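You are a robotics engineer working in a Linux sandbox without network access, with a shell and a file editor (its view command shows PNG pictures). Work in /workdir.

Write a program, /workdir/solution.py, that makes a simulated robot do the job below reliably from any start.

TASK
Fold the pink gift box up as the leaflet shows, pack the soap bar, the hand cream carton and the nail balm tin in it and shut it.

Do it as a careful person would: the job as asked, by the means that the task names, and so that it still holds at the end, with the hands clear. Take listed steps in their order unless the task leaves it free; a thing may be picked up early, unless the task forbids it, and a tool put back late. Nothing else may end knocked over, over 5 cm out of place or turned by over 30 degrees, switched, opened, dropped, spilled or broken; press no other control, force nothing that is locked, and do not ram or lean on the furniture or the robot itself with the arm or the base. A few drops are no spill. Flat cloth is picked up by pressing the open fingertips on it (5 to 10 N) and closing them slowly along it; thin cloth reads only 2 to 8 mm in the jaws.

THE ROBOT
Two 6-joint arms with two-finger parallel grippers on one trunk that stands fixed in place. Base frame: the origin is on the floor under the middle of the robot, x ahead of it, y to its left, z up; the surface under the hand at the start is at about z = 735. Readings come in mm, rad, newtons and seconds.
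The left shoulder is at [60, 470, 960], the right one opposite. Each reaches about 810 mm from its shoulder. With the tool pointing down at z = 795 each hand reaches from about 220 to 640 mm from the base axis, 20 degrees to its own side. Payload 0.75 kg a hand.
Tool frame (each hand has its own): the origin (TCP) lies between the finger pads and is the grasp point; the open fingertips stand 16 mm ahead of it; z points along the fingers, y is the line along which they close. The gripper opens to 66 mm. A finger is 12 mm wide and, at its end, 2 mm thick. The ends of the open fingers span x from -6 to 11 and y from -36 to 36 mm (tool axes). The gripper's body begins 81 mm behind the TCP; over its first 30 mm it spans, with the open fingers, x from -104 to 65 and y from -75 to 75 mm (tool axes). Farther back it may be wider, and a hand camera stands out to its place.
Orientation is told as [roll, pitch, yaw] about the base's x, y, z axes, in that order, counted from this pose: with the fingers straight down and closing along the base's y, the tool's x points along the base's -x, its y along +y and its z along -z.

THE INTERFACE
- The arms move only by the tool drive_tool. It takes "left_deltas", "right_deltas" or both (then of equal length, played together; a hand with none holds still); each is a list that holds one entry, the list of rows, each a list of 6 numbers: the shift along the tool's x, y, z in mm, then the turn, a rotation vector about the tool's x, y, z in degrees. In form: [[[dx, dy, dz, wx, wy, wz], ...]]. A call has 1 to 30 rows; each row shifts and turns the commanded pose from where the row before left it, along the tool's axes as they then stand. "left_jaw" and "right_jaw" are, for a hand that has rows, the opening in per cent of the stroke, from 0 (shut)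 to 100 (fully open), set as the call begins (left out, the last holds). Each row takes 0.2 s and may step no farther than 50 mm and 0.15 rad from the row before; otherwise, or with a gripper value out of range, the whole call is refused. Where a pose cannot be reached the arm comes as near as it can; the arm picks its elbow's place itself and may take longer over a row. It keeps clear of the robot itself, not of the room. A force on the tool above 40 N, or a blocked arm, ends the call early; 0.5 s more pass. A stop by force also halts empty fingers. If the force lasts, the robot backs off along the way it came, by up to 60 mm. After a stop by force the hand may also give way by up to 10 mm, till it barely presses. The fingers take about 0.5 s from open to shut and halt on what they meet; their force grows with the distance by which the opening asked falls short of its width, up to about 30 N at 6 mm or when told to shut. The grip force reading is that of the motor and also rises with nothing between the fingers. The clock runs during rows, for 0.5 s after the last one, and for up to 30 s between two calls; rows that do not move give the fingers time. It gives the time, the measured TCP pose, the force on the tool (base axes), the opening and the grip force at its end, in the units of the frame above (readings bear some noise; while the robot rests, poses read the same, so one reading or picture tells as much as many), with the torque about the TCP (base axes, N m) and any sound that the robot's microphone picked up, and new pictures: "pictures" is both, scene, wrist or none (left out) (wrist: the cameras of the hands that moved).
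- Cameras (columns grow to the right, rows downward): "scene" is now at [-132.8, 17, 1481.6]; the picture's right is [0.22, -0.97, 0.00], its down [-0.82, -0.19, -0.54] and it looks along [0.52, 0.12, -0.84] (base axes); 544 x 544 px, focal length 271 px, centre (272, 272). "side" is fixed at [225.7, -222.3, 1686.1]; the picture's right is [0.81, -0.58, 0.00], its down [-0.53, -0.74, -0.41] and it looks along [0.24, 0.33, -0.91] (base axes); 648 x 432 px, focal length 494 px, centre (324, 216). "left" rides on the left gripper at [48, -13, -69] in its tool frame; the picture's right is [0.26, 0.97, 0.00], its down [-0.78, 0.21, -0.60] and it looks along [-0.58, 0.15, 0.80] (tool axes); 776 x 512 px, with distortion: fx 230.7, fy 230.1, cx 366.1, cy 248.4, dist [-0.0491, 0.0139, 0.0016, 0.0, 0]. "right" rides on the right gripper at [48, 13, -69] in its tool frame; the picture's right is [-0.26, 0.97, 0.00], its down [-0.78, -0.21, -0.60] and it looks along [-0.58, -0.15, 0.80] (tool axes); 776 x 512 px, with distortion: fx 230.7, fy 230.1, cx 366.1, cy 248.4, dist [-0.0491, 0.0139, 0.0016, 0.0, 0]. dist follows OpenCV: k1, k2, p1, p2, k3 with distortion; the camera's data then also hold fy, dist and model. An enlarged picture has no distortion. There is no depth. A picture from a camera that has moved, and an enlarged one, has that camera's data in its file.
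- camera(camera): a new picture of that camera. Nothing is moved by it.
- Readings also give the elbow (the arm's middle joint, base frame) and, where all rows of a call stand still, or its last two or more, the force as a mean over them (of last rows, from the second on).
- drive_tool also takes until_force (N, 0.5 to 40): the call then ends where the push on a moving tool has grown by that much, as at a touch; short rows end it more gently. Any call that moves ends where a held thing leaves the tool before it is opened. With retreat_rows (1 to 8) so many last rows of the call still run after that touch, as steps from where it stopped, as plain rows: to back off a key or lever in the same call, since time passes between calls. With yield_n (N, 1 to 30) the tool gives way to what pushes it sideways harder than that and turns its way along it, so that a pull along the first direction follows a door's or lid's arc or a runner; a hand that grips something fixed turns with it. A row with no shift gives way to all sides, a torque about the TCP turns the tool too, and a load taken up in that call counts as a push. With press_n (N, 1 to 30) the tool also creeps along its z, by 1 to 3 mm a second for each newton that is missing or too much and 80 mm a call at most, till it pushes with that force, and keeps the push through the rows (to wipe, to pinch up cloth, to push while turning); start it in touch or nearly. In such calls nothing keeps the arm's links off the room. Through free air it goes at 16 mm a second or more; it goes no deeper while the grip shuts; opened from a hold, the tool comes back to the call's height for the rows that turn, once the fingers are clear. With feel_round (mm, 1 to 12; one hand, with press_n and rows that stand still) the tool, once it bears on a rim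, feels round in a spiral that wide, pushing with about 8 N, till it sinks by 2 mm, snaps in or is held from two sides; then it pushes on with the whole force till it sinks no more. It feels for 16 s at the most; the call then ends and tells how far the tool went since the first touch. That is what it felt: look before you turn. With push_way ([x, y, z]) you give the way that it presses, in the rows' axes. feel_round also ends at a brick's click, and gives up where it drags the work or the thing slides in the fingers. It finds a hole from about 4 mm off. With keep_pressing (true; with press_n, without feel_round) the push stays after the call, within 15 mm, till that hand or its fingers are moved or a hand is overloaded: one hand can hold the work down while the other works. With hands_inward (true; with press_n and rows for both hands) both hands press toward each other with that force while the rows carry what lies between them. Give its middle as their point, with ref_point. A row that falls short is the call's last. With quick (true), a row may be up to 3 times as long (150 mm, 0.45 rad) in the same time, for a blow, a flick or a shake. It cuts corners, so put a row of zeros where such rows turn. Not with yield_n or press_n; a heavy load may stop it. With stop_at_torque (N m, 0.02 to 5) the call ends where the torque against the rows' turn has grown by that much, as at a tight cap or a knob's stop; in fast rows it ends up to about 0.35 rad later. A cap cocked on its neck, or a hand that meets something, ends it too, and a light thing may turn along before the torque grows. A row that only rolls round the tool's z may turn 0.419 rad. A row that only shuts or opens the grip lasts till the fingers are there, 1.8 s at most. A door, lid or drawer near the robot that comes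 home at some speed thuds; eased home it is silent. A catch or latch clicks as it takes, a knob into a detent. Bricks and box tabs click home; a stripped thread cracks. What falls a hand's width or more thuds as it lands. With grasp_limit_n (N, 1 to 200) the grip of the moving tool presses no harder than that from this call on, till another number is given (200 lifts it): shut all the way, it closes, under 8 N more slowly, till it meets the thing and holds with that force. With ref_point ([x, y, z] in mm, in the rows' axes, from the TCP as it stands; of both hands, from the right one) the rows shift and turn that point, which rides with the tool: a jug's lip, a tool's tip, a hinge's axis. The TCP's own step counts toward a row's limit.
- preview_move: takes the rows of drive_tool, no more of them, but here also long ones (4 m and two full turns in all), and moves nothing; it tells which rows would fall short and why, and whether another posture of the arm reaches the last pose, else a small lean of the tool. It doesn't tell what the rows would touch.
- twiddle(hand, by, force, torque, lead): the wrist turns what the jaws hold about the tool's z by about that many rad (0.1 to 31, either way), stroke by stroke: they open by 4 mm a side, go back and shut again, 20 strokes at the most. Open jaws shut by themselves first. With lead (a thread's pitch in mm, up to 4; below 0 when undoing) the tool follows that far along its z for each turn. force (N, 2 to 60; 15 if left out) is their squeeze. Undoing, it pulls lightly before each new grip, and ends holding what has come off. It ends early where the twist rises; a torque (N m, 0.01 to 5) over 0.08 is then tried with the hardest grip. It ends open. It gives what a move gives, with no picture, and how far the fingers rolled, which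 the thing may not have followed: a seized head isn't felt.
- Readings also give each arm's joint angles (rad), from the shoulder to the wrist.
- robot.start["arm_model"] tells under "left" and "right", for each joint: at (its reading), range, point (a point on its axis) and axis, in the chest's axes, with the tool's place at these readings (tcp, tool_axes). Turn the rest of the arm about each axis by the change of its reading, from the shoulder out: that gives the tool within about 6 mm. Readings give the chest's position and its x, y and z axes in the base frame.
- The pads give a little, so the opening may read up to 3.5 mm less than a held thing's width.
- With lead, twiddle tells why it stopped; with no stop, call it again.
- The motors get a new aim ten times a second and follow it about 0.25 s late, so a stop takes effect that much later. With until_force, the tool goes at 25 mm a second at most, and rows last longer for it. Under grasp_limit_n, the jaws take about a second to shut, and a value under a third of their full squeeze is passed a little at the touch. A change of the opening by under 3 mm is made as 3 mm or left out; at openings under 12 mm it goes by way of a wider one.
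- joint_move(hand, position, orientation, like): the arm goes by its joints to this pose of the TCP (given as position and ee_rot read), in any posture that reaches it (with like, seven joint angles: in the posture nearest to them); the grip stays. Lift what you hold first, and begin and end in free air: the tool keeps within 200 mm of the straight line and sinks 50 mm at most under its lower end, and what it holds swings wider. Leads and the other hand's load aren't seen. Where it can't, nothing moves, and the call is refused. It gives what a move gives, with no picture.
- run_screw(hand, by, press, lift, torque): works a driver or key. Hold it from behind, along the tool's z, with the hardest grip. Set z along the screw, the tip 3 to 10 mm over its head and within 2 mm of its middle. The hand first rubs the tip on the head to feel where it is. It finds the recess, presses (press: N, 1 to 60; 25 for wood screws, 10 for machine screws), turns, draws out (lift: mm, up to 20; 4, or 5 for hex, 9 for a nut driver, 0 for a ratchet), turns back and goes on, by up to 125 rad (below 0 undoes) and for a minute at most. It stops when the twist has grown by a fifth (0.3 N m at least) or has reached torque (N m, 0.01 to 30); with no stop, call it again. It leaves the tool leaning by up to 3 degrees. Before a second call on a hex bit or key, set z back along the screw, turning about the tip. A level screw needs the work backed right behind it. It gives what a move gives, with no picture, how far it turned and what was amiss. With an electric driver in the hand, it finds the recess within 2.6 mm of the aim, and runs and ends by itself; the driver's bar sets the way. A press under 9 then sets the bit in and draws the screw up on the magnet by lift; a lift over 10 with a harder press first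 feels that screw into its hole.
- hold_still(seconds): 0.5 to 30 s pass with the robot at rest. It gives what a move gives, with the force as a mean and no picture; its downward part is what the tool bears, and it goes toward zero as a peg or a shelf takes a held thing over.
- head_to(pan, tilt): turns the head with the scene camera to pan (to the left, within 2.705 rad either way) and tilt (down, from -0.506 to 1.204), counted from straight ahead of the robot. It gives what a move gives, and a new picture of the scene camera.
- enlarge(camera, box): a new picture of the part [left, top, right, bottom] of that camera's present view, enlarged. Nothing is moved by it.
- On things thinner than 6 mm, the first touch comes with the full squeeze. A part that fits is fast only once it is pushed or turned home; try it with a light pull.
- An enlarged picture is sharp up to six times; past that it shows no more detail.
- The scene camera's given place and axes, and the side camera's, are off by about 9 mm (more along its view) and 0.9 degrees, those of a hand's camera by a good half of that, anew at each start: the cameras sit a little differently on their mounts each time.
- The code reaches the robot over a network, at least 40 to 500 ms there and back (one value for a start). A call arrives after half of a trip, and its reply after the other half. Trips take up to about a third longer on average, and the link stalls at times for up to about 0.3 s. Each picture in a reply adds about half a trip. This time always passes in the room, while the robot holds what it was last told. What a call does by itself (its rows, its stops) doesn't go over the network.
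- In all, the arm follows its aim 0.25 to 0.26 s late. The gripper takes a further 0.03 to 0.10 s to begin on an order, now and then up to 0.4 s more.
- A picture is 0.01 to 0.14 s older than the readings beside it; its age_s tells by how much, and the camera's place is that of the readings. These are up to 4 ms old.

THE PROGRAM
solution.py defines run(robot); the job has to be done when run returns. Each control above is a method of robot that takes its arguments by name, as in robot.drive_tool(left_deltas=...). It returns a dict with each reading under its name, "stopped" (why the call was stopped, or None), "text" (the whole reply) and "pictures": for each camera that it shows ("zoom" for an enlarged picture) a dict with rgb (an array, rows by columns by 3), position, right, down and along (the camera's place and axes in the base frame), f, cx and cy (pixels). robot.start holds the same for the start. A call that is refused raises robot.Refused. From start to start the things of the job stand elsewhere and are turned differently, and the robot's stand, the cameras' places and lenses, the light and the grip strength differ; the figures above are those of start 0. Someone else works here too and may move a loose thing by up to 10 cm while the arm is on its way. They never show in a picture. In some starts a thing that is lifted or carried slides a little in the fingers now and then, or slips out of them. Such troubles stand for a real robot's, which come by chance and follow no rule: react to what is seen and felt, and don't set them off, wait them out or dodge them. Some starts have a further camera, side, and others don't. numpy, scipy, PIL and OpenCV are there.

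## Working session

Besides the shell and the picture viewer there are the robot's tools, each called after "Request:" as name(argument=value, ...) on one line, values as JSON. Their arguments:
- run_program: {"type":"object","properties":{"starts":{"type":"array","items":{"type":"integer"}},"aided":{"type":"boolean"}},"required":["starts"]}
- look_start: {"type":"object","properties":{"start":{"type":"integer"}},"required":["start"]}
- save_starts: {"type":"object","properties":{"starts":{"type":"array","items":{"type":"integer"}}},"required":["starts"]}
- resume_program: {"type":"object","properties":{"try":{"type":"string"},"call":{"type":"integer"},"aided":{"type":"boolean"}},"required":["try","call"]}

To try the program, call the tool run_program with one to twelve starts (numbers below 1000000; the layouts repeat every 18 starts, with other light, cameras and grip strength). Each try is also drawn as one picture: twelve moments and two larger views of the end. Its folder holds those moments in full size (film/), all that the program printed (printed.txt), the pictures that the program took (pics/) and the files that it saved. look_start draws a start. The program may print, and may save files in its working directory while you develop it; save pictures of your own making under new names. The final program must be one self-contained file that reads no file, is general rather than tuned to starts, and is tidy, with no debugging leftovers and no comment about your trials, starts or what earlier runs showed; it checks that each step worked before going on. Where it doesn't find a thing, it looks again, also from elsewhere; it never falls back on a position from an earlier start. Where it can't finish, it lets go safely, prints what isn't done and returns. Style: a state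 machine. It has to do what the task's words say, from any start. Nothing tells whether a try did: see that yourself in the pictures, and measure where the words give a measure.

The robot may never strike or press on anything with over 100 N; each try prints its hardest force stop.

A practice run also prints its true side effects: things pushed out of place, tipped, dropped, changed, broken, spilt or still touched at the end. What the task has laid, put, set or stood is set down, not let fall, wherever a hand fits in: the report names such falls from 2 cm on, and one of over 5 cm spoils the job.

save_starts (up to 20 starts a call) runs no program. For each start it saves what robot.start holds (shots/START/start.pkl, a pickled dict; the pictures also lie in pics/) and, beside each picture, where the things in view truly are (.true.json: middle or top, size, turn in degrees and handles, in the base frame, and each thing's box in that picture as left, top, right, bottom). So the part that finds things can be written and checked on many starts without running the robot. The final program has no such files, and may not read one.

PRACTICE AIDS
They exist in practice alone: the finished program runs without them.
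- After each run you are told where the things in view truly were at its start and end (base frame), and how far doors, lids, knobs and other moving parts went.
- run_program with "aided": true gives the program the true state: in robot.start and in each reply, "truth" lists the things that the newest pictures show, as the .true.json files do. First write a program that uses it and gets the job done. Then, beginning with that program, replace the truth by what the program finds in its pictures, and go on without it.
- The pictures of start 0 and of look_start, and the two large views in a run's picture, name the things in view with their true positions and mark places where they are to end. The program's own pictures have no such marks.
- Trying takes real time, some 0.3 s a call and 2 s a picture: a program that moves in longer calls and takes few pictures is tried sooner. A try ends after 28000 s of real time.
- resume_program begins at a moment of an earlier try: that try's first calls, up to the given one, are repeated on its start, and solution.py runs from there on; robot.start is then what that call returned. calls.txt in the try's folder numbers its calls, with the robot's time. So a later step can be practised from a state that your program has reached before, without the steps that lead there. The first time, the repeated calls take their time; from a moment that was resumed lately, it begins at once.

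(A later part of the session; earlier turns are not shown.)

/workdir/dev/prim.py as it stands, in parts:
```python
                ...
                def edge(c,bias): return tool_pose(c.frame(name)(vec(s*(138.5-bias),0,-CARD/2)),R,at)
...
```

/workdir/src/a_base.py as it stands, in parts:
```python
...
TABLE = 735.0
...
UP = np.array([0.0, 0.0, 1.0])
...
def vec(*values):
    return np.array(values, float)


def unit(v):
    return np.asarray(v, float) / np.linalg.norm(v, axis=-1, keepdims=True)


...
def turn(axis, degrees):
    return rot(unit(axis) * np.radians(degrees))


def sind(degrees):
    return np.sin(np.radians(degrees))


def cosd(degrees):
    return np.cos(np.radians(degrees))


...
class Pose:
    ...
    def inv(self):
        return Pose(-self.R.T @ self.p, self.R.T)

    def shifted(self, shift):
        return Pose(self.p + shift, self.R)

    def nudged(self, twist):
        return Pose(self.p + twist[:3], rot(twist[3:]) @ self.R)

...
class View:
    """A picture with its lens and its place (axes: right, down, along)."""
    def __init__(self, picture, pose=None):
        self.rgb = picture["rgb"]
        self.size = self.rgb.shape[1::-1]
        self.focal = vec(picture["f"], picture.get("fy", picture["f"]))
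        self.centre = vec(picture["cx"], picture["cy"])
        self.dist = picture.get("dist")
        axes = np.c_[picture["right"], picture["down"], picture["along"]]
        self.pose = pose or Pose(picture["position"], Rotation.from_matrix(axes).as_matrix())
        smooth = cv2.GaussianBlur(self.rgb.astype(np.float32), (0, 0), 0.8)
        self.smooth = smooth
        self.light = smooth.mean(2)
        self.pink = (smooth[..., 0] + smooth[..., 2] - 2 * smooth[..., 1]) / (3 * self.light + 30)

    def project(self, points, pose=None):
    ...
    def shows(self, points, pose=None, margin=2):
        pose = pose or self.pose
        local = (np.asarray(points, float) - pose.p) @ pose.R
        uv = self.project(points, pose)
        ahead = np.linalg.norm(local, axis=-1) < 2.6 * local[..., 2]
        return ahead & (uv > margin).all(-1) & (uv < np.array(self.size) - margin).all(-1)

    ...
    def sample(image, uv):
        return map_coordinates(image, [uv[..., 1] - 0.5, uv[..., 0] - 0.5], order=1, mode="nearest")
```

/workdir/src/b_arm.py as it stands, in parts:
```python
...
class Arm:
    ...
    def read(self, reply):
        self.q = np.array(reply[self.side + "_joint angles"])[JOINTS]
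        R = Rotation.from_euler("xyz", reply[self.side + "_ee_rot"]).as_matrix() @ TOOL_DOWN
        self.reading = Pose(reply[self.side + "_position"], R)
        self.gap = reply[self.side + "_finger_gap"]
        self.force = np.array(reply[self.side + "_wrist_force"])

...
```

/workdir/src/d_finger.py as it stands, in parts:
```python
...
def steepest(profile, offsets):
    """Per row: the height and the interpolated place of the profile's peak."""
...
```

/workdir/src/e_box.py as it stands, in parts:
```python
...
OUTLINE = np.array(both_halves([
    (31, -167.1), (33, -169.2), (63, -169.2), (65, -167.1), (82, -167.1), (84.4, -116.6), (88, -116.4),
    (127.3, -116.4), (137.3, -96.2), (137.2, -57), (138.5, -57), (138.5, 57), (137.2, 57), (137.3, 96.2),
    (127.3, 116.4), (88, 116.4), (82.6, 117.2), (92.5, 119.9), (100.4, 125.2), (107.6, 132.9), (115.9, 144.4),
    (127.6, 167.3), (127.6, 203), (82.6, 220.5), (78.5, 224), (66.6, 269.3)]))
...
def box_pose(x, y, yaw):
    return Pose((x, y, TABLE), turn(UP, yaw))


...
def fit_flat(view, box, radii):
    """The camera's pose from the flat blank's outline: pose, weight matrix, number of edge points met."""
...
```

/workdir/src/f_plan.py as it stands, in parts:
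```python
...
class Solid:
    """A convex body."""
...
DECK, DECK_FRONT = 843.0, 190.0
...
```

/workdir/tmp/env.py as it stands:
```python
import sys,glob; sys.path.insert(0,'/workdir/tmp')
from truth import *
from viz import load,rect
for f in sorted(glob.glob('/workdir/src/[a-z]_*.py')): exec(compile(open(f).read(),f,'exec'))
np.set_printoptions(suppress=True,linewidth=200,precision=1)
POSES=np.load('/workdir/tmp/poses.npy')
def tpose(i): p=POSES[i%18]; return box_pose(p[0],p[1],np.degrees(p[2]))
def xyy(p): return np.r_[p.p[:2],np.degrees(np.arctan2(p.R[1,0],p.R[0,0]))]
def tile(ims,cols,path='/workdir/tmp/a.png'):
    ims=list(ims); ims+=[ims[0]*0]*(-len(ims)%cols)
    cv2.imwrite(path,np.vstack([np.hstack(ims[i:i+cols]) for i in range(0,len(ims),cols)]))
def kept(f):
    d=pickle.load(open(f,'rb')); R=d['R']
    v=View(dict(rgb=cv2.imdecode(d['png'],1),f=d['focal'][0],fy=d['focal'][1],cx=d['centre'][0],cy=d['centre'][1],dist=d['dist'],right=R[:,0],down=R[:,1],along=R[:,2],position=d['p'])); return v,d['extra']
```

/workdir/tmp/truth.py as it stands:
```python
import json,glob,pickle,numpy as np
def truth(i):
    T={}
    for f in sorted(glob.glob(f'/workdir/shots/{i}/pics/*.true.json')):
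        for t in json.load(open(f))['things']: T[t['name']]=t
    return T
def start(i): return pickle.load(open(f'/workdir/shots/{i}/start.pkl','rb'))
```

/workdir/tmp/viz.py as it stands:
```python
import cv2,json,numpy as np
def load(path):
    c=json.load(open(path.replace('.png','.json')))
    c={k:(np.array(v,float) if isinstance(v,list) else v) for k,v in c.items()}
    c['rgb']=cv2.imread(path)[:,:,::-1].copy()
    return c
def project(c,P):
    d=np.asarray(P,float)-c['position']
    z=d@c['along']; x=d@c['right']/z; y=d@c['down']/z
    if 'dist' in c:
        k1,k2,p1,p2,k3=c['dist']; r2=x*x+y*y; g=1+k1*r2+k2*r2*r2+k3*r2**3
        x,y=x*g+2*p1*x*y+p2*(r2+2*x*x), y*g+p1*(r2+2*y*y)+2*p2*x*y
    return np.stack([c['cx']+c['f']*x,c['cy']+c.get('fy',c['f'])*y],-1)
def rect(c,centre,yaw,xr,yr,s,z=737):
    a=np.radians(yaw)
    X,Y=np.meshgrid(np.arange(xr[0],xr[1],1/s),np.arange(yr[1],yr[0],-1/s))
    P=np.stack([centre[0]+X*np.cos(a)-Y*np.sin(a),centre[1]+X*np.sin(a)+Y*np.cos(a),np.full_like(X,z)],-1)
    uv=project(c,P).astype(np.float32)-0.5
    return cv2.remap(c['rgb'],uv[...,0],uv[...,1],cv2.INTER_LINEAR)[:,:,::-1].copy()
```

```bash
cd /workdir && python3 - <<'E'
f='src/a_base.py'; s=open(f).read()
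s=s.replace("""        smooth = cv2.GaussianBlur(self.rgb.astype(np.float32), (0, 0), 0.8)
        self.smooth = smooth
        self.light = smooth.mean(2)
        self.pink = (smooth[..., 0] + smooth[..., 2] - 2 * smooth[..., 1]) / (3 * self.light + 30)
""","""        self.smooth = cv2.GaussianBlur(self.rgb.astype(np.float32), (0, 0), 0.8)
        self.light = self.smooth.mean(2)
        self.pink = self.tint(vec(1, -2, 1) / 3)

    def tint(self, weights):
        \"\"\"A difference of the colour channels, apart from brightness.\"\"\"
        return self.smooth @ np.float32(weights) / (self.light + 10)
""")
open(f,'w').write(s)
E
cat > src/g_scene.py <<'E'


# ---------------------------------------------------------------- things on the table

CELL = 4.0
GRID = np.stack(np.meshgrid(np.arange(-100, 1000, CELL), np.arange(-750, 800, CELL), indexing="ij"), -1)


def from_above(view, image, height=0.0):
    """An image laid out on the table's grid, and where the view shows the table unhidden by the robot."""
    points = np.dstack([GRID, np.full(GRID.shape[:2], TABLE + height)])
    uv = (view.project(points) - 0.5).astype(np.float32)
    light = cv2.remap(view.light, uv, None, cv2.INTER_LINEAR)
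    share = min(1, (DECK - TABLE) / (view.pose.p[2] - TABLE))
    seen = view.shows(points) & (GRID[..., 0] + share * (view.pose.p[0] - GRID[..., 0]) > DECK_FRONT)
    seen &= cv2.erode(light, np.ones((3, 3))) > 0.33 * np.percentile(view.light, 75)
    return cv2.remap(image, uv, None, cv2.INTER_LINEAR), seen


def match_shape(votes, polygon, yaws, border):
    """The pose at which a polygon holds most of the votes and its border fewest, with a score up to 1."""
    size = 2 * int((np.linalg.norm(polygon, axis=1).max() + border) / CELL) + 3
    best = (None, -np.inf)
    for yaw in yaws:
        inside = np.zeros((size, size), np.uint8)
        corners = (polygon @ turn(UP, yaw)[:2, :2].T / CELL + size // 2)[:, ::-1]
        cv2.fillPoly(inside, [np.round(corners * 16).astype(np.int32)], 1, shift=4)
        shape = 2.0 * inside - cv2.dilate(inside, np.ones((2 * int(border / CELL) + 1,) * 2))
        score = cv2.filter2D(np.float32(votes), -1, np.float32(shape / np.abs(shape).sum()), borderType=cv2.BORDER_CONSTANT)
        if score.max() > best[1]:
            best = (box_pose(*GRID[np.unravel_index(score.argmax(), score.shape)], yaw), score.max())
    return best


def find_blank(view):
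    """The flat blank's rough pose, and how well its shape stands out in pink."""
    pink, seen = from_above(view, view.pink)
    if seen.sum() < 3000:
        return None, 0.0
    low, high = np.percentile(pink[seen], 25), np.sort(pink[seen])[-int(30000 / CELL ** 2)]
    votes = np.clip(2 * (pink - low) / max(0.02, high - low) - 1, -1, 1) * seen
    return match_shape(votes, OUTLINE, range(-180, 180, 2), 24)


class Thing:
    """A block with rounded upright edges, told from its surroundings by a tint between two levels."""

    def __init__(self, name, size, radius, tint, levels):
        self.name, self.size, self.tint, self.levels = name, vec(*size), tint, levels
        bearings = np.array([quarter + step for quarter in range(0, 360, 90) for step in (1, 23, 45, 67, 89)])
        rays = np.c_[cosd(bearings), sind(bearings)]
        self.outline = np.sign(rays) * (self.size[:2] / 2 - radius) + radius * rays
        self.corners = np.array([(*corner, z) for z in (0, size[2]) for corner in self.outline])
        self.round = 2 * radius == size[0]
        self.pose = None

    def solid(self):
        return Solid(self.pose(self.corners))

    def shade(self, view):
        """The picture as +1 where it has this thing's tint and -1 where it hasn't."""
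        low, high = self.levels
        return np.clip(2 * (view.tint(self.tint) - low) / (high - low) - 1, -1, 1)

    def search(self, view, foot, allowed=True):
        """The likeliest pose with the foot that high over the table, and its score."""
        votes, seen = from_above(view, self.shade(view), foot + self.size[2] / 2)
        yaws = [0] if self.round else range(0, 180, 6)
        pose, score = match_shape(np.where(allowed, votes * seen, -1), self.outline, yaws, 12)
        return pose.shifted(UP * foot), score

    def fit(self, view, pose):
        """Moves the pose until the outline lies on the picture's edges; also gives the share of it that does."""
        shade = self.shade(view)
        scale = view.focal[0] / np.linalg.norm(pose.p - view.pose.p)
        for reach in (10, 6, 3, 3):
            corners = pose(self.corners)
            uv = view.project(corners)
            hull = ConvexHull(uv).vertices
            hull = np.r_[hull, hull[0]]
            sides = np.diff(uv[hull], axis=0)
            way = np.r_[0, np.cumsum(np.linalg.norm(sides, axis=1))]
            marks = (np.arange(80) + 0.5) / 80 * way[-1]
            points = pose.inv()(np.stack([np.interp(marks, way, axis) for axis in corners[hull].T], 1))
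            normals = unit(sides)[np.searchsorted(way, marks) - 1, ::-1] * (1, -1) * scale
            offsets = np.arange(-reach - 1.5, reach + 1.6, 0.5)
            uv = view.project(pose(points))
            lines = uv[:, None] + offsets[:, None] * normals[:, None]
            profile = view.sample(shade, lines)
            lit = view.sample(view.light, lines) > 55
            drop, shift = steepest((profile[:, :-6] - profile[:, 6:]) * lit[:, 6:], offsets[3:-3])
            seen = (drop > 0.7) & view.shows(pose(points))

            def misfit(x):
                moved = view.project(pose.nudged(vec(x[0], x[1], 0, 0, 0, x[2] / 30))(points)) - uv
                return np.r_[((moved * normals).sum(1) / scale ** 2 - shift)[seen], x / 20]
            fit = least_squares(misfit, np.zeros(3), loss="soft_l1", f_scale=0.7)
            pose = pose.nudged(vec(fit.x[0], fit.x[1], 0, 0, 0, fit.x[2] / 30))
        return pose, (np.abs(fit.fun[:-3]) < 2).sum() / len(points)


def make_tray():
    return Thing("tray", (180, 200, 9), 10, (0, 1, -1), (0.06, 0.12))


def make_gifts():
    return [Thing("hand cream carton", (90, 28, 20), 0.5, (0, -1, 1), (0.04, 0.2)),
            Thing("soap bar", (62, 40, 20), 3, (-0.6, 1, -0.4), (0.08, 0.18)),
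            Thing("nail balm tin", (40, 40, 18), 20, (0.6, 0.4, -1), (0.28, 0.45))]


# The leaflet's drawings on its leaning sheet: across from the middle, up from the lower edge, width and height.
DRAWINGS = np.array([(-99, 51, 97, 75), (101, 47, 51, 71), (-146, 142, 86, 52), (-52, 139, 60, 62), (46, 137, 59, 73),
                     (150, 141, 87, 68), (-148, 220, 87, 44), (-48, 229, 82, 38), (49, 229, 80, 37), (154, 228, 86, 40)])
SHEET = np.array([(1, 0, 0), (0, sind(27), cosd(27))])
EASEL = np.array([(x, y, z) for x in (-210, 210) for y, z in ((0, 0), (135, 265), (193, 0))], float)


def find_easel(view):
    """The pose of the leaflet's lower edge, from the pattern of its pink drawings, and a score up to 1."""
    rays = np.c_[cosd(np.arange(0, 360, 60)), sind(np.arange(0, 360, 60))]
    inner, outer = ((DRAWINGS[:, None, :2] + rays * (DRAWINGS[:, None, 2:] * share + margin)).reshape(-1, 2) @ SHEET
                    for share, margin in ((0.28, 0), (0.5, 9)))
    lit = view.light > 0.4 * np.percentile(view.light, 75)
    votes = np.clip((view.pink - np.median(view.pink[lit])) / 0.04, 0, 1) * lit
    best = (vec(700, 200, -60), -np.inf)
    for spread, counts in (((300, 620, 90), (41, 83, 31)), ((20, 20, 6), (11, 11, 9))):
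        xs, ys, yaws = (np.linspace(at - wide, at + wide, count) for at, wide, count in zip(best[0], spread, counts))
        places = np.array([(x, y, TABLE) for x in xs for y in ys])
        for yaw in yaws:
            points = places[:, None] + np.vstack([inner, outer]) @ turn(UP, yaw).T
            samples = view.sample(votes, view.project(points)) * view.shows(points)
            scores = samples[:, :len(inner)].mean(1) - samples[:, len(inner):].mean(1)
            if scores.max() > best[1]:
                best = (vec(*places[scores.argmax(), :2], yaw), scores.max())
    return box_pose(*best[0]), best[1]


def find_brink(view):
    """For each cell of the grid, how far it is from where the brown floor shows beyond the table's edge."""
    brown, seen = from_above(view, view.tint((0.5, 0.5, -1)))
    floor = cv2.morphologyEx(np.uint8((brown > 0.33) & seen), cv2.MORPH_OPEN, np.ones((15, 15)))
    floor = np.uint8(cv2.dilate(floor, np.ones((15, 15))) & (brown > 0.33) & seen)
    return cv2.distanceTransform(1 - floor, cv2.DIST_L2, 3) * CELL


def on_grid(values, points):
    cells = np.round((points[..., :2] - GRID[0, 0]) / CELL).astype(int)
    return values[tuple(np.moveaxis(np.clip(cells, 0, np.array(values.shape) - 1), -1, 0))]
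E
cd tmp && cat > t2.py <<'E'
from env import *
import time
for s in (0,1,4,7,8,10,12,13,15,16):
    v,T=kept(f'../runs/041_start{s}/wide.pkl'); t0=time.time()
    e,q=find_easel(v); t=[t for t in T if 'leaf' in t['name']]
    print(s,'easel',e((0,96,0))[:2],xyy(e)[2],round(q,2),t and (t[0]['centre'],t[0]['yaw']),round(time.time()-t0,1))
    brink=find_brink(v); z,T=kept(f'../runs/041_start{s}/tray.pkl'); D={t['name']:t for t in T}
    for g in make_gifts()+[make_tray()]:
        p,sc=g.search(v,4*(g.name!='tray'),brink>0); p2,sc2=g.search(z,4*(g.name!='tray'),brink>0); p3,sh=g.fit(z,p2); t=D.get(g.name)
        print('   ',g.name[:4],xyy(p),'%.2f %.2f %.2f'%(sc,sc2,sh),xyy(p3),t and xyy(p3)-[*t['centre'][:2],t['yaw']%180])
for i in range(18): 
    b,q=find_blank(View(start(i)['pictures']['scene'])); print(i,xyy(b)-xyy(tpose(i)),round(float(q),2),end='; ')
E
python3 t2.py
```

```text
0 easel [709.7 297.2] -67.5 0.91 ([712.0, 292.0, 868.0], -67.0) 2.9
    hand [884. 718.  36.] 0.52 0.66 0.60 [584.3 -29.5 165.2] [-1.7  0.5  3.2]
    soap [ 592. -126.   78.] 0.55 0.65 0.96 [ 601.7 -126.3   81.4] [-4.3  0.7  1.4]
    nail [ 512. -102.    0.] 0.73 0.74 1.00 [ 514.4 -102.3   -4.3] [ -4.6   0.7 -78.3]
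    tray [568. -78.  78.] 0.57 0.69 0.86 [566.3 -79.8  74.4] None
1 easel [724.7 297.2] -67.5 0.93 ([717.0, 299.0, 868.0], -66.0) 2.9
    hand [ 640. -238.   66.] 0.58 0.58 0.93 [ 635.5 -236.6   67.1] [ 3.5 -3.6 -0.9]
    soap [ 540. -250.  168.] 0.74 0.75 0.78 [ 538.7 -248.6  164.9] [ 4.7 -3.6 -1.1]
    nail [ 564. -162.    0.] 0.70 0.75 1.00 [ 567.9 -163.6   -4.1] [   2.9   -2.6 -164.1]
    tray [ 584. -218.  162.] 0.74 0.74 0.97 [ 586.2 -218.2  159.9] None
4 easel [680.5 364.6] -63.0 0.91 ([669.0, 375.0, 868.0], -61.0) 2.7
    hand [ 452. -138.  114.] 0.69 0.62 1.00 [ 453.3 -140.9  111.9] [  1.3 -15.9  -0.1]
    soap [516. -62.  36.] 0.67 0.75 1.00 [516.3 -62.8  29.3] [  2.3 -14.8  -0.7]
    nail [ 548. -146.    0.] 0.66 0.74 1.00 [ 551.7 -146.1   -1.7] [  0.7 -17.1 -25.7]
    tray [ 500. -118.   24.] 0.62 0.78 1.00 [ 500.2 -119.2   23.9] None
7 easel [683.7 429.9] -54.0 0.86 [] 2.8
    hand [516.  14.  78.] 0.66 0.64 1.00 [512.4  13.5  76.2] [2.4 0.5 0.2]
    soap [604.  38. 168.] 0.54 0.68 0.69 [609.3  38.5  -4.9] [   3.3    0.5 -178.9]
    nail [584. -50.   0.] 0.67 0.68 1.00 [588.3 -49.4   1.6] [   1.3    0.6 -166.4]
    tray [564.   2. 168.] 0.29 0.46 0.89 [562.7   1.6 168.1] None
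8 easel [592.2 521.3] -42.0 0.73 ([583.0, 523.0, 868.0], -39.0) 2.9
    hand [452.  26.  90.] 0.60 0.64 1.00 [451.3  25.2  91.7] [ 2.3 -3.8 -0.3]
    soap [536.  78.  12.] 0.74 0.76 0.91 [535.6  76.4   9.6] [ 1.6 -4.6 -0.4]
    nail [540. -14.   0.] 0.73 0.76 1.00 [540.6 -13.9   2.2] [ 0.6 -4.9 -1.8]
    tray [504.  30.   6.] 0.63 0.74 0.95 [501.5  28.9   4.1] None
10 easel [717.7 240.7] -67.5 0.93 [] 2.9
    hand [ 572. -134.   66.] 0.61 0.56 0.95 [ 572.2 -132.4   68.2] [8.2 4.6 1.2]
    soap [ 672. -122.  168.] 0.73 0.77 0.97 [ 670.2 -121.4  166.1] [8.2 4.6 1.1]
    nail [ 636. -206.    0.] 0.69 0.70 1.00 [ 637.8 -205.3    2.5] [   7.8    4.7 -156.5]
    tray [ 620. -150.  162.] 0.41 0.57 0.68 [ 620.7 -151.   159.6] None
12 easel [615.2 420.8] -52.50000000000001 0.77 ([613.0, 417.0, 868.0], -52.0) 2.8
    hand [500. -42. 102.] 0.56 0.59 0.95 [500.3 -42.8 102.1] [-2.7  0.2  0.1]
    soap [568.  22.  24.] 0.44 0.70 0.74 [575.3  23.2  19.4] [-2.7  1.2 -0.6]
    nail [588. -62.   0.] 0.65 0.66 1.00 [595.7 -64.3   2. ] [ -3.3   1.7 -12. ]
    tray [548. -30.  12.] 0.69 0.77 1.00 [549.5 -29.1  14.2] None
13 easel [612.3 424.2] -40.5 0.85 ([611.0, 423.0, 868.0], -39.0) 2.8
    hand [528.  10. 162.] 0.67 0.75 0.69 [526.4  11.8 165.4] [ 0.4 -4.2  1.4]
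    soap [544. -86.  72.] 0.68 0.73 0.68 [546.3 -85.1  80.6] [-0.7 -5.1 -1.4]
    nail [456. -62.   0.] 0.63 0.72 1.00 [457.7 -61.9   2. ] [ -2.3  -3.9 -74. ]
    tray [512. -38.  72.] 0.48 0.64 0.82 [509.8 -38.3  75.6] None
15 easel [671.2 439.9] -52.50000000000001 0.89 ([670.0, 439.0, 868.0], -51.0) 2.3
    hand [ 576. -130.   60.] 0.62 0.62 0.94 [ 572.6 -130.4   54.8] [-2.4 -1.4 -1.2]
    soap [ 476. -122.  150.] 0.73 0.80 0.93 [ 473.6 -121.9  154.7] [-3.4 -1.9  0.7]
    nail [520. -46.   0.] 0.70 0.76 1.00 [520.8 -45.5  -0.8] [  -3.2   -1.5 -148.8]
    tray [ 528. -102.  150.] 0.69 0.77 0.97 [ 526.9 -102.9  147.8] None
16 easel [610.2 532.4] -42.0 0.75 ([601.0, 528.0, 868.0], -40.0) 2.9
    hand [592. -34.  12.] 0.52 0.64 0.56 [591.6 -33.6   8. ] [ 6.6  2.4 -3. ]
    soap [524.  42. 108.] 0.73 0.75 0.65 [527.6  42.3 109.5] [5.6 3.3 0.5]
    nail [612.  62.   0.] 0.75 0.75 1.00 [611.8  62.5   4.1] [  2.8   3.5 -98.9]
    tray [576.  18. 102.] 0.74 0.79 0.81 [576.8  17.6 103.1] None
0 [ 1.3 16.3  0.3] 0.29; 1 [ 24.7 -12.5  -0.8] 0.68; 2 [ 8.4 18.6  1.6] 0.62; 3 [-21.3 -21.3   1.3] 0.62; 4 [ 5.8 -8.9  0.4] 0.65; 5 [12.3  0.8 -1.1] 0.65; 6 [ 18.2 -16.4  -1.1] 0.65; 7 [ 6.5  4.9 -1.4] 0.58; 8 [ 5.4 -4.9 -0.7] 0.63; 9 [-26.2   1.4  -0. ] 0.62; 10 [20.2 16.6  0.3] 0.68; 11 [ 2.7 15.7  1.9] 0.61; 12 [-1.4  0.3  0.7] 0.43; 13 [ -6.2 -22.6   0.5] 0.52; 14 [ 24.3 -17.2  -0.2] 0.59; 15 [ 8.2 -9.9 -0.9] 0.71; 16 [15.9 10.7  0.3] 0.66; 17 [ 1.3 -0.4  1.1] 0.64; 
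```

```bash
cd /workdir && sed -i 's/0.5, (0, -1, 1), (0.04, 0.2))/0.5, (0.15, -1, 0.85), (0.02, 0.2))/; s/(-0.6, 1, -0.4), (0.08, 0.18)/(-0.9, 1, -0.1), (0.0, 0.12)/; s/(0, 1, -1), (0.06, 0.12)/(0.15, 0.85, -1), (0.04, 0.14)/' src/g_scene.py && cd tmp && cat > t2.py <<'E'
from env import *
ims=[]
for s in (0,7,13,16):
    z,T=kept(f'../runs/041_start{s}/tray.pkl'); im=z.rgb[:,:,::-1].copy(); row=[]
    for g in make_gifts()+[make_tray()]:
        p2,sc2=g.search(z,4*(g.name!='tray')); p3,sh=g.fit(z,p2); print('%.2f %.2f'%(sc2,sh),end='; ')
        uv=z.project(p3(g.corners)); cv2.polylines(im,[(uv[ConvexHull(uv).vertices]-.5).round().astype(np.int32)],True,(255,0,0),1)
        row.append(np.repeat((127+127*g.shade(z)).astype(np.uint8)[...,None],3,2))
    ims+=[cv2.resize(i[90:470,80:460],(270,270),interpolation=cv2.INTER_AREA) for i in [im]+row]; print()
tile(ims,5)
E
python3 t2.py
```

```text
0.71 0.82; 0.66 0.99; 0.74 1.00; 0.59 0.78; 
0.66 1.00; 0.78 0.81; 0.68 1.00; 0.52 0.94; 
0.79 0.89; 0.77 0.84; 0.72 1.00; 0.62 0.91; 
0.69 0.76; 0.80 0.53; 0.75 1.00; 0.70 0.93; 
```

View /workdir/tmp/a.png

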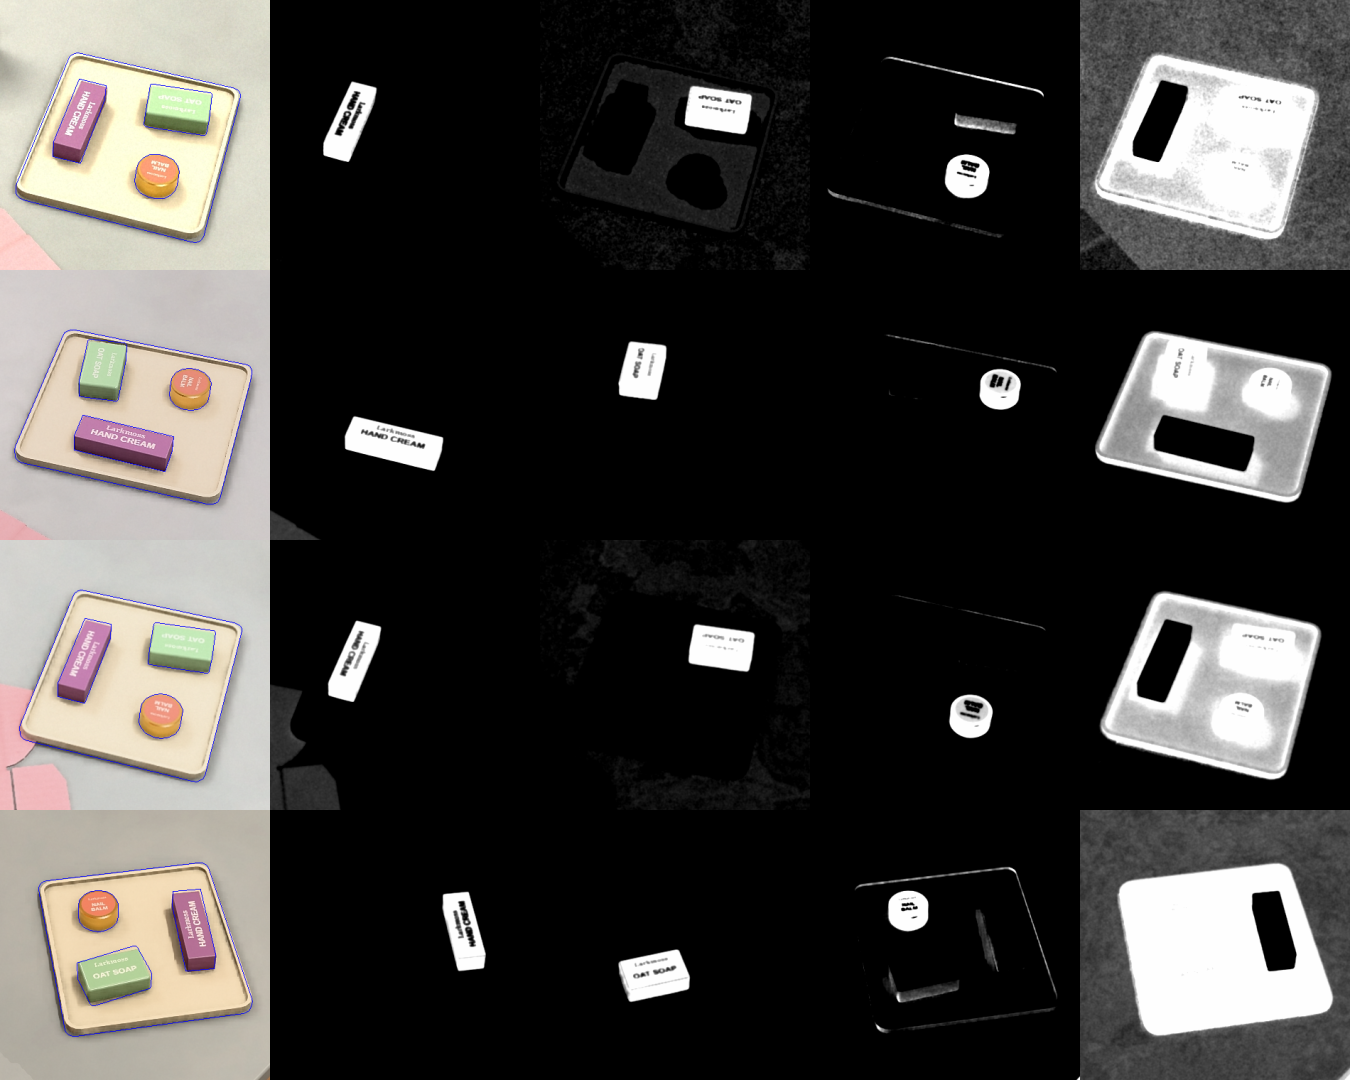

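```bash
cd /workdir && python3 - <<'E'
f='src/g_scene.py'; s=open(f).read()
s=s.replace('''    def shade(self, view):
        """The picture as +1 where it has this thing's tint and -1 where it hasn't."""
        low, high = self.levels
        return np.clip(2 * (view.tint(self.tint) - low) / (high - low) - 1, -1, 1)
''','''    def shade(self, view, distance):
        """The picture as +1 where it has this thing's tint, lettering filled in, and -1 elsewhere."""
        tint = view.tint(self.tint)
        low, high = self.levels or np.median(tint) + vec(0.015, 0.075)
        letters = np.ones((2 * int(3 * view.focal[0] / distance) + 1,) * 2)
        return cv2.morphologyEx(np.clip(2 * (tint - low) / (high - low) - 1, -1, 1), cv2.MORPH_CLOSE, letters)
''')
s=s.replace("from_above(view, self.shade(view), foot","from_above(view, self.shade(view, view.pose.p[2] - TABLE), foot")
s=s.replace('''        shade = self.shade(view)
        scale = view.focal[0] / np.linalg.norm(pose.p - view.pose.p)
''','''        distance = np.linalg.norm(pose.p - view.pose.p)
        shade, scale = self.shade(view, distance), view.focal[0] / distance
''')
s=s.replace("(0.15, 0.85, -1), (0.04, 0.14))","(0.15, 0.85, -1), None)")
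s=s.replace('''told from its surroundings by a tint between two levels."""''','''known by a tint: past given levels, or else past the table's."""''')
open(f,'w').write(s)
E
cd tmp; python3 t2.py; cd ..; python3 - <<'E'
import cv2,numpy as np,glob
a=[cv2.imread(sorted(glob.glob(f'runs/041_start{s}/pics/*left.png'))[k]) for s,k in ((14,2),(13,2),(13,4),(12,4))]
a=[np.clip(255*(i/255)**0.5,0,255).astype(np.uint8)[:300,:600] for i in a]
cv2.imwrite('tmp/a.png',np.vstack([np.hstack(a[:2]),np.hstack(a[2:])]))
E
```

```text
0.83 0.78; Traceback (most recent call last):
  File "/workdir/tmp/t2.py", line 8, in <module>
    row.append(np.repeat((127+127*g.shade(z)).astype(np.uint8)[...,None],3,2))
                                  ~~~~~~~^^^
TypeError: Thing.shade() missing 1 required positional argument: 'distance'
```

View /workdir/tmp/a.png

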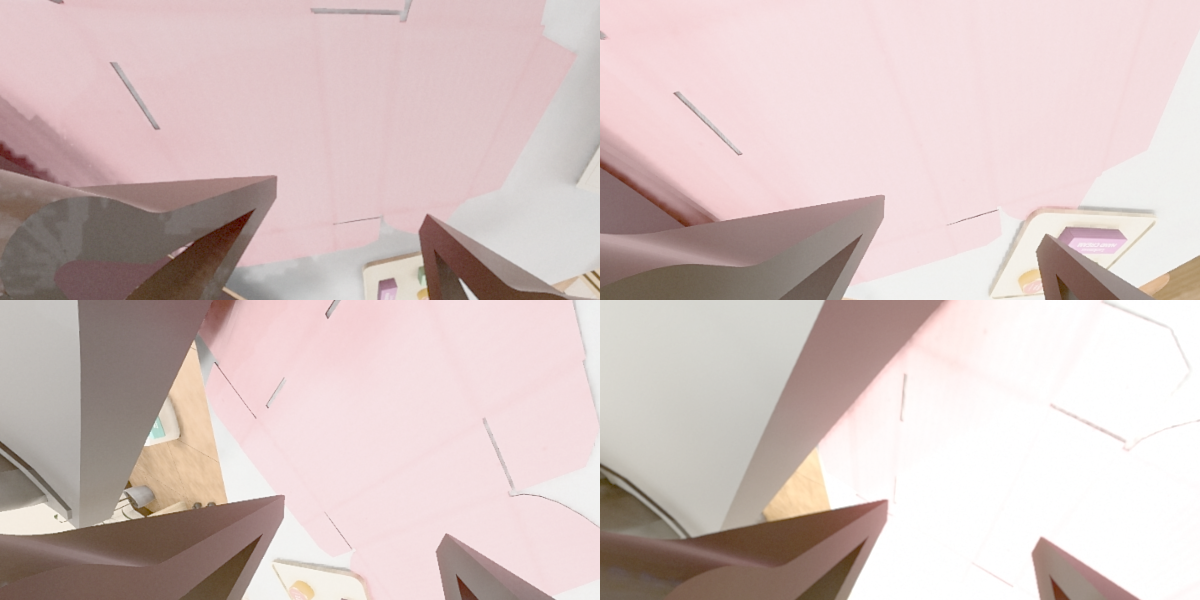

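```bash
cd /workdir/tmp && sed -i 's/g.shade(z))/g.shade(z,850))/' t2.py && python3 t2.py; cat > t3.py <<'E'
from env import *
ims=[]
for s in (13,14):
    c=load(sorted(glob.glob(f'../runs/041_start{s}/pics/*left.png'))[4]); v=View(c)
    pose,W,n=fit_flat(v,tpose(s),(30,20,12,6,3,3)); print(n,pose.p); v.pose=pose
    im=np.clip(255*(v.rgb[:,:,::-1]/255)**0.5,0,255).astype(np.uint8).copy()
    for z,col in((843,(255,0,0)),(775,(0,255,0)),(755,(0,0,255)),(735,(0,255,255))):
        p=np.array([(190,y,z) for y in range(-600,600,10)]); uv=v.project(p)[v.shows(p)]
        cv2.polylines(im,[uv.astype(np.int32)],False,col,1)
    ims.append(cv2.resize(im[:280,:320],None,fx=2,fy=2))
tile(ims,2)
E
python3 t3.py
```

```text
0.83 0.78; 0.68 0.99; 0.83 1.00; 0.69 0.88; 
0.72 1.00; 0.82 0.81; 0.76 1.00; 0.79 0.99; 
0.86 0.89; 0.79 0.84; 0.78 1.00; 0.80 0.95; 
0.81 0.76; 0.85 0.51; 0.80 1.00; 0.82 0.95; 
174 [297.2 264.5 918.6]
172 [342.7  92.5 927.7]
```

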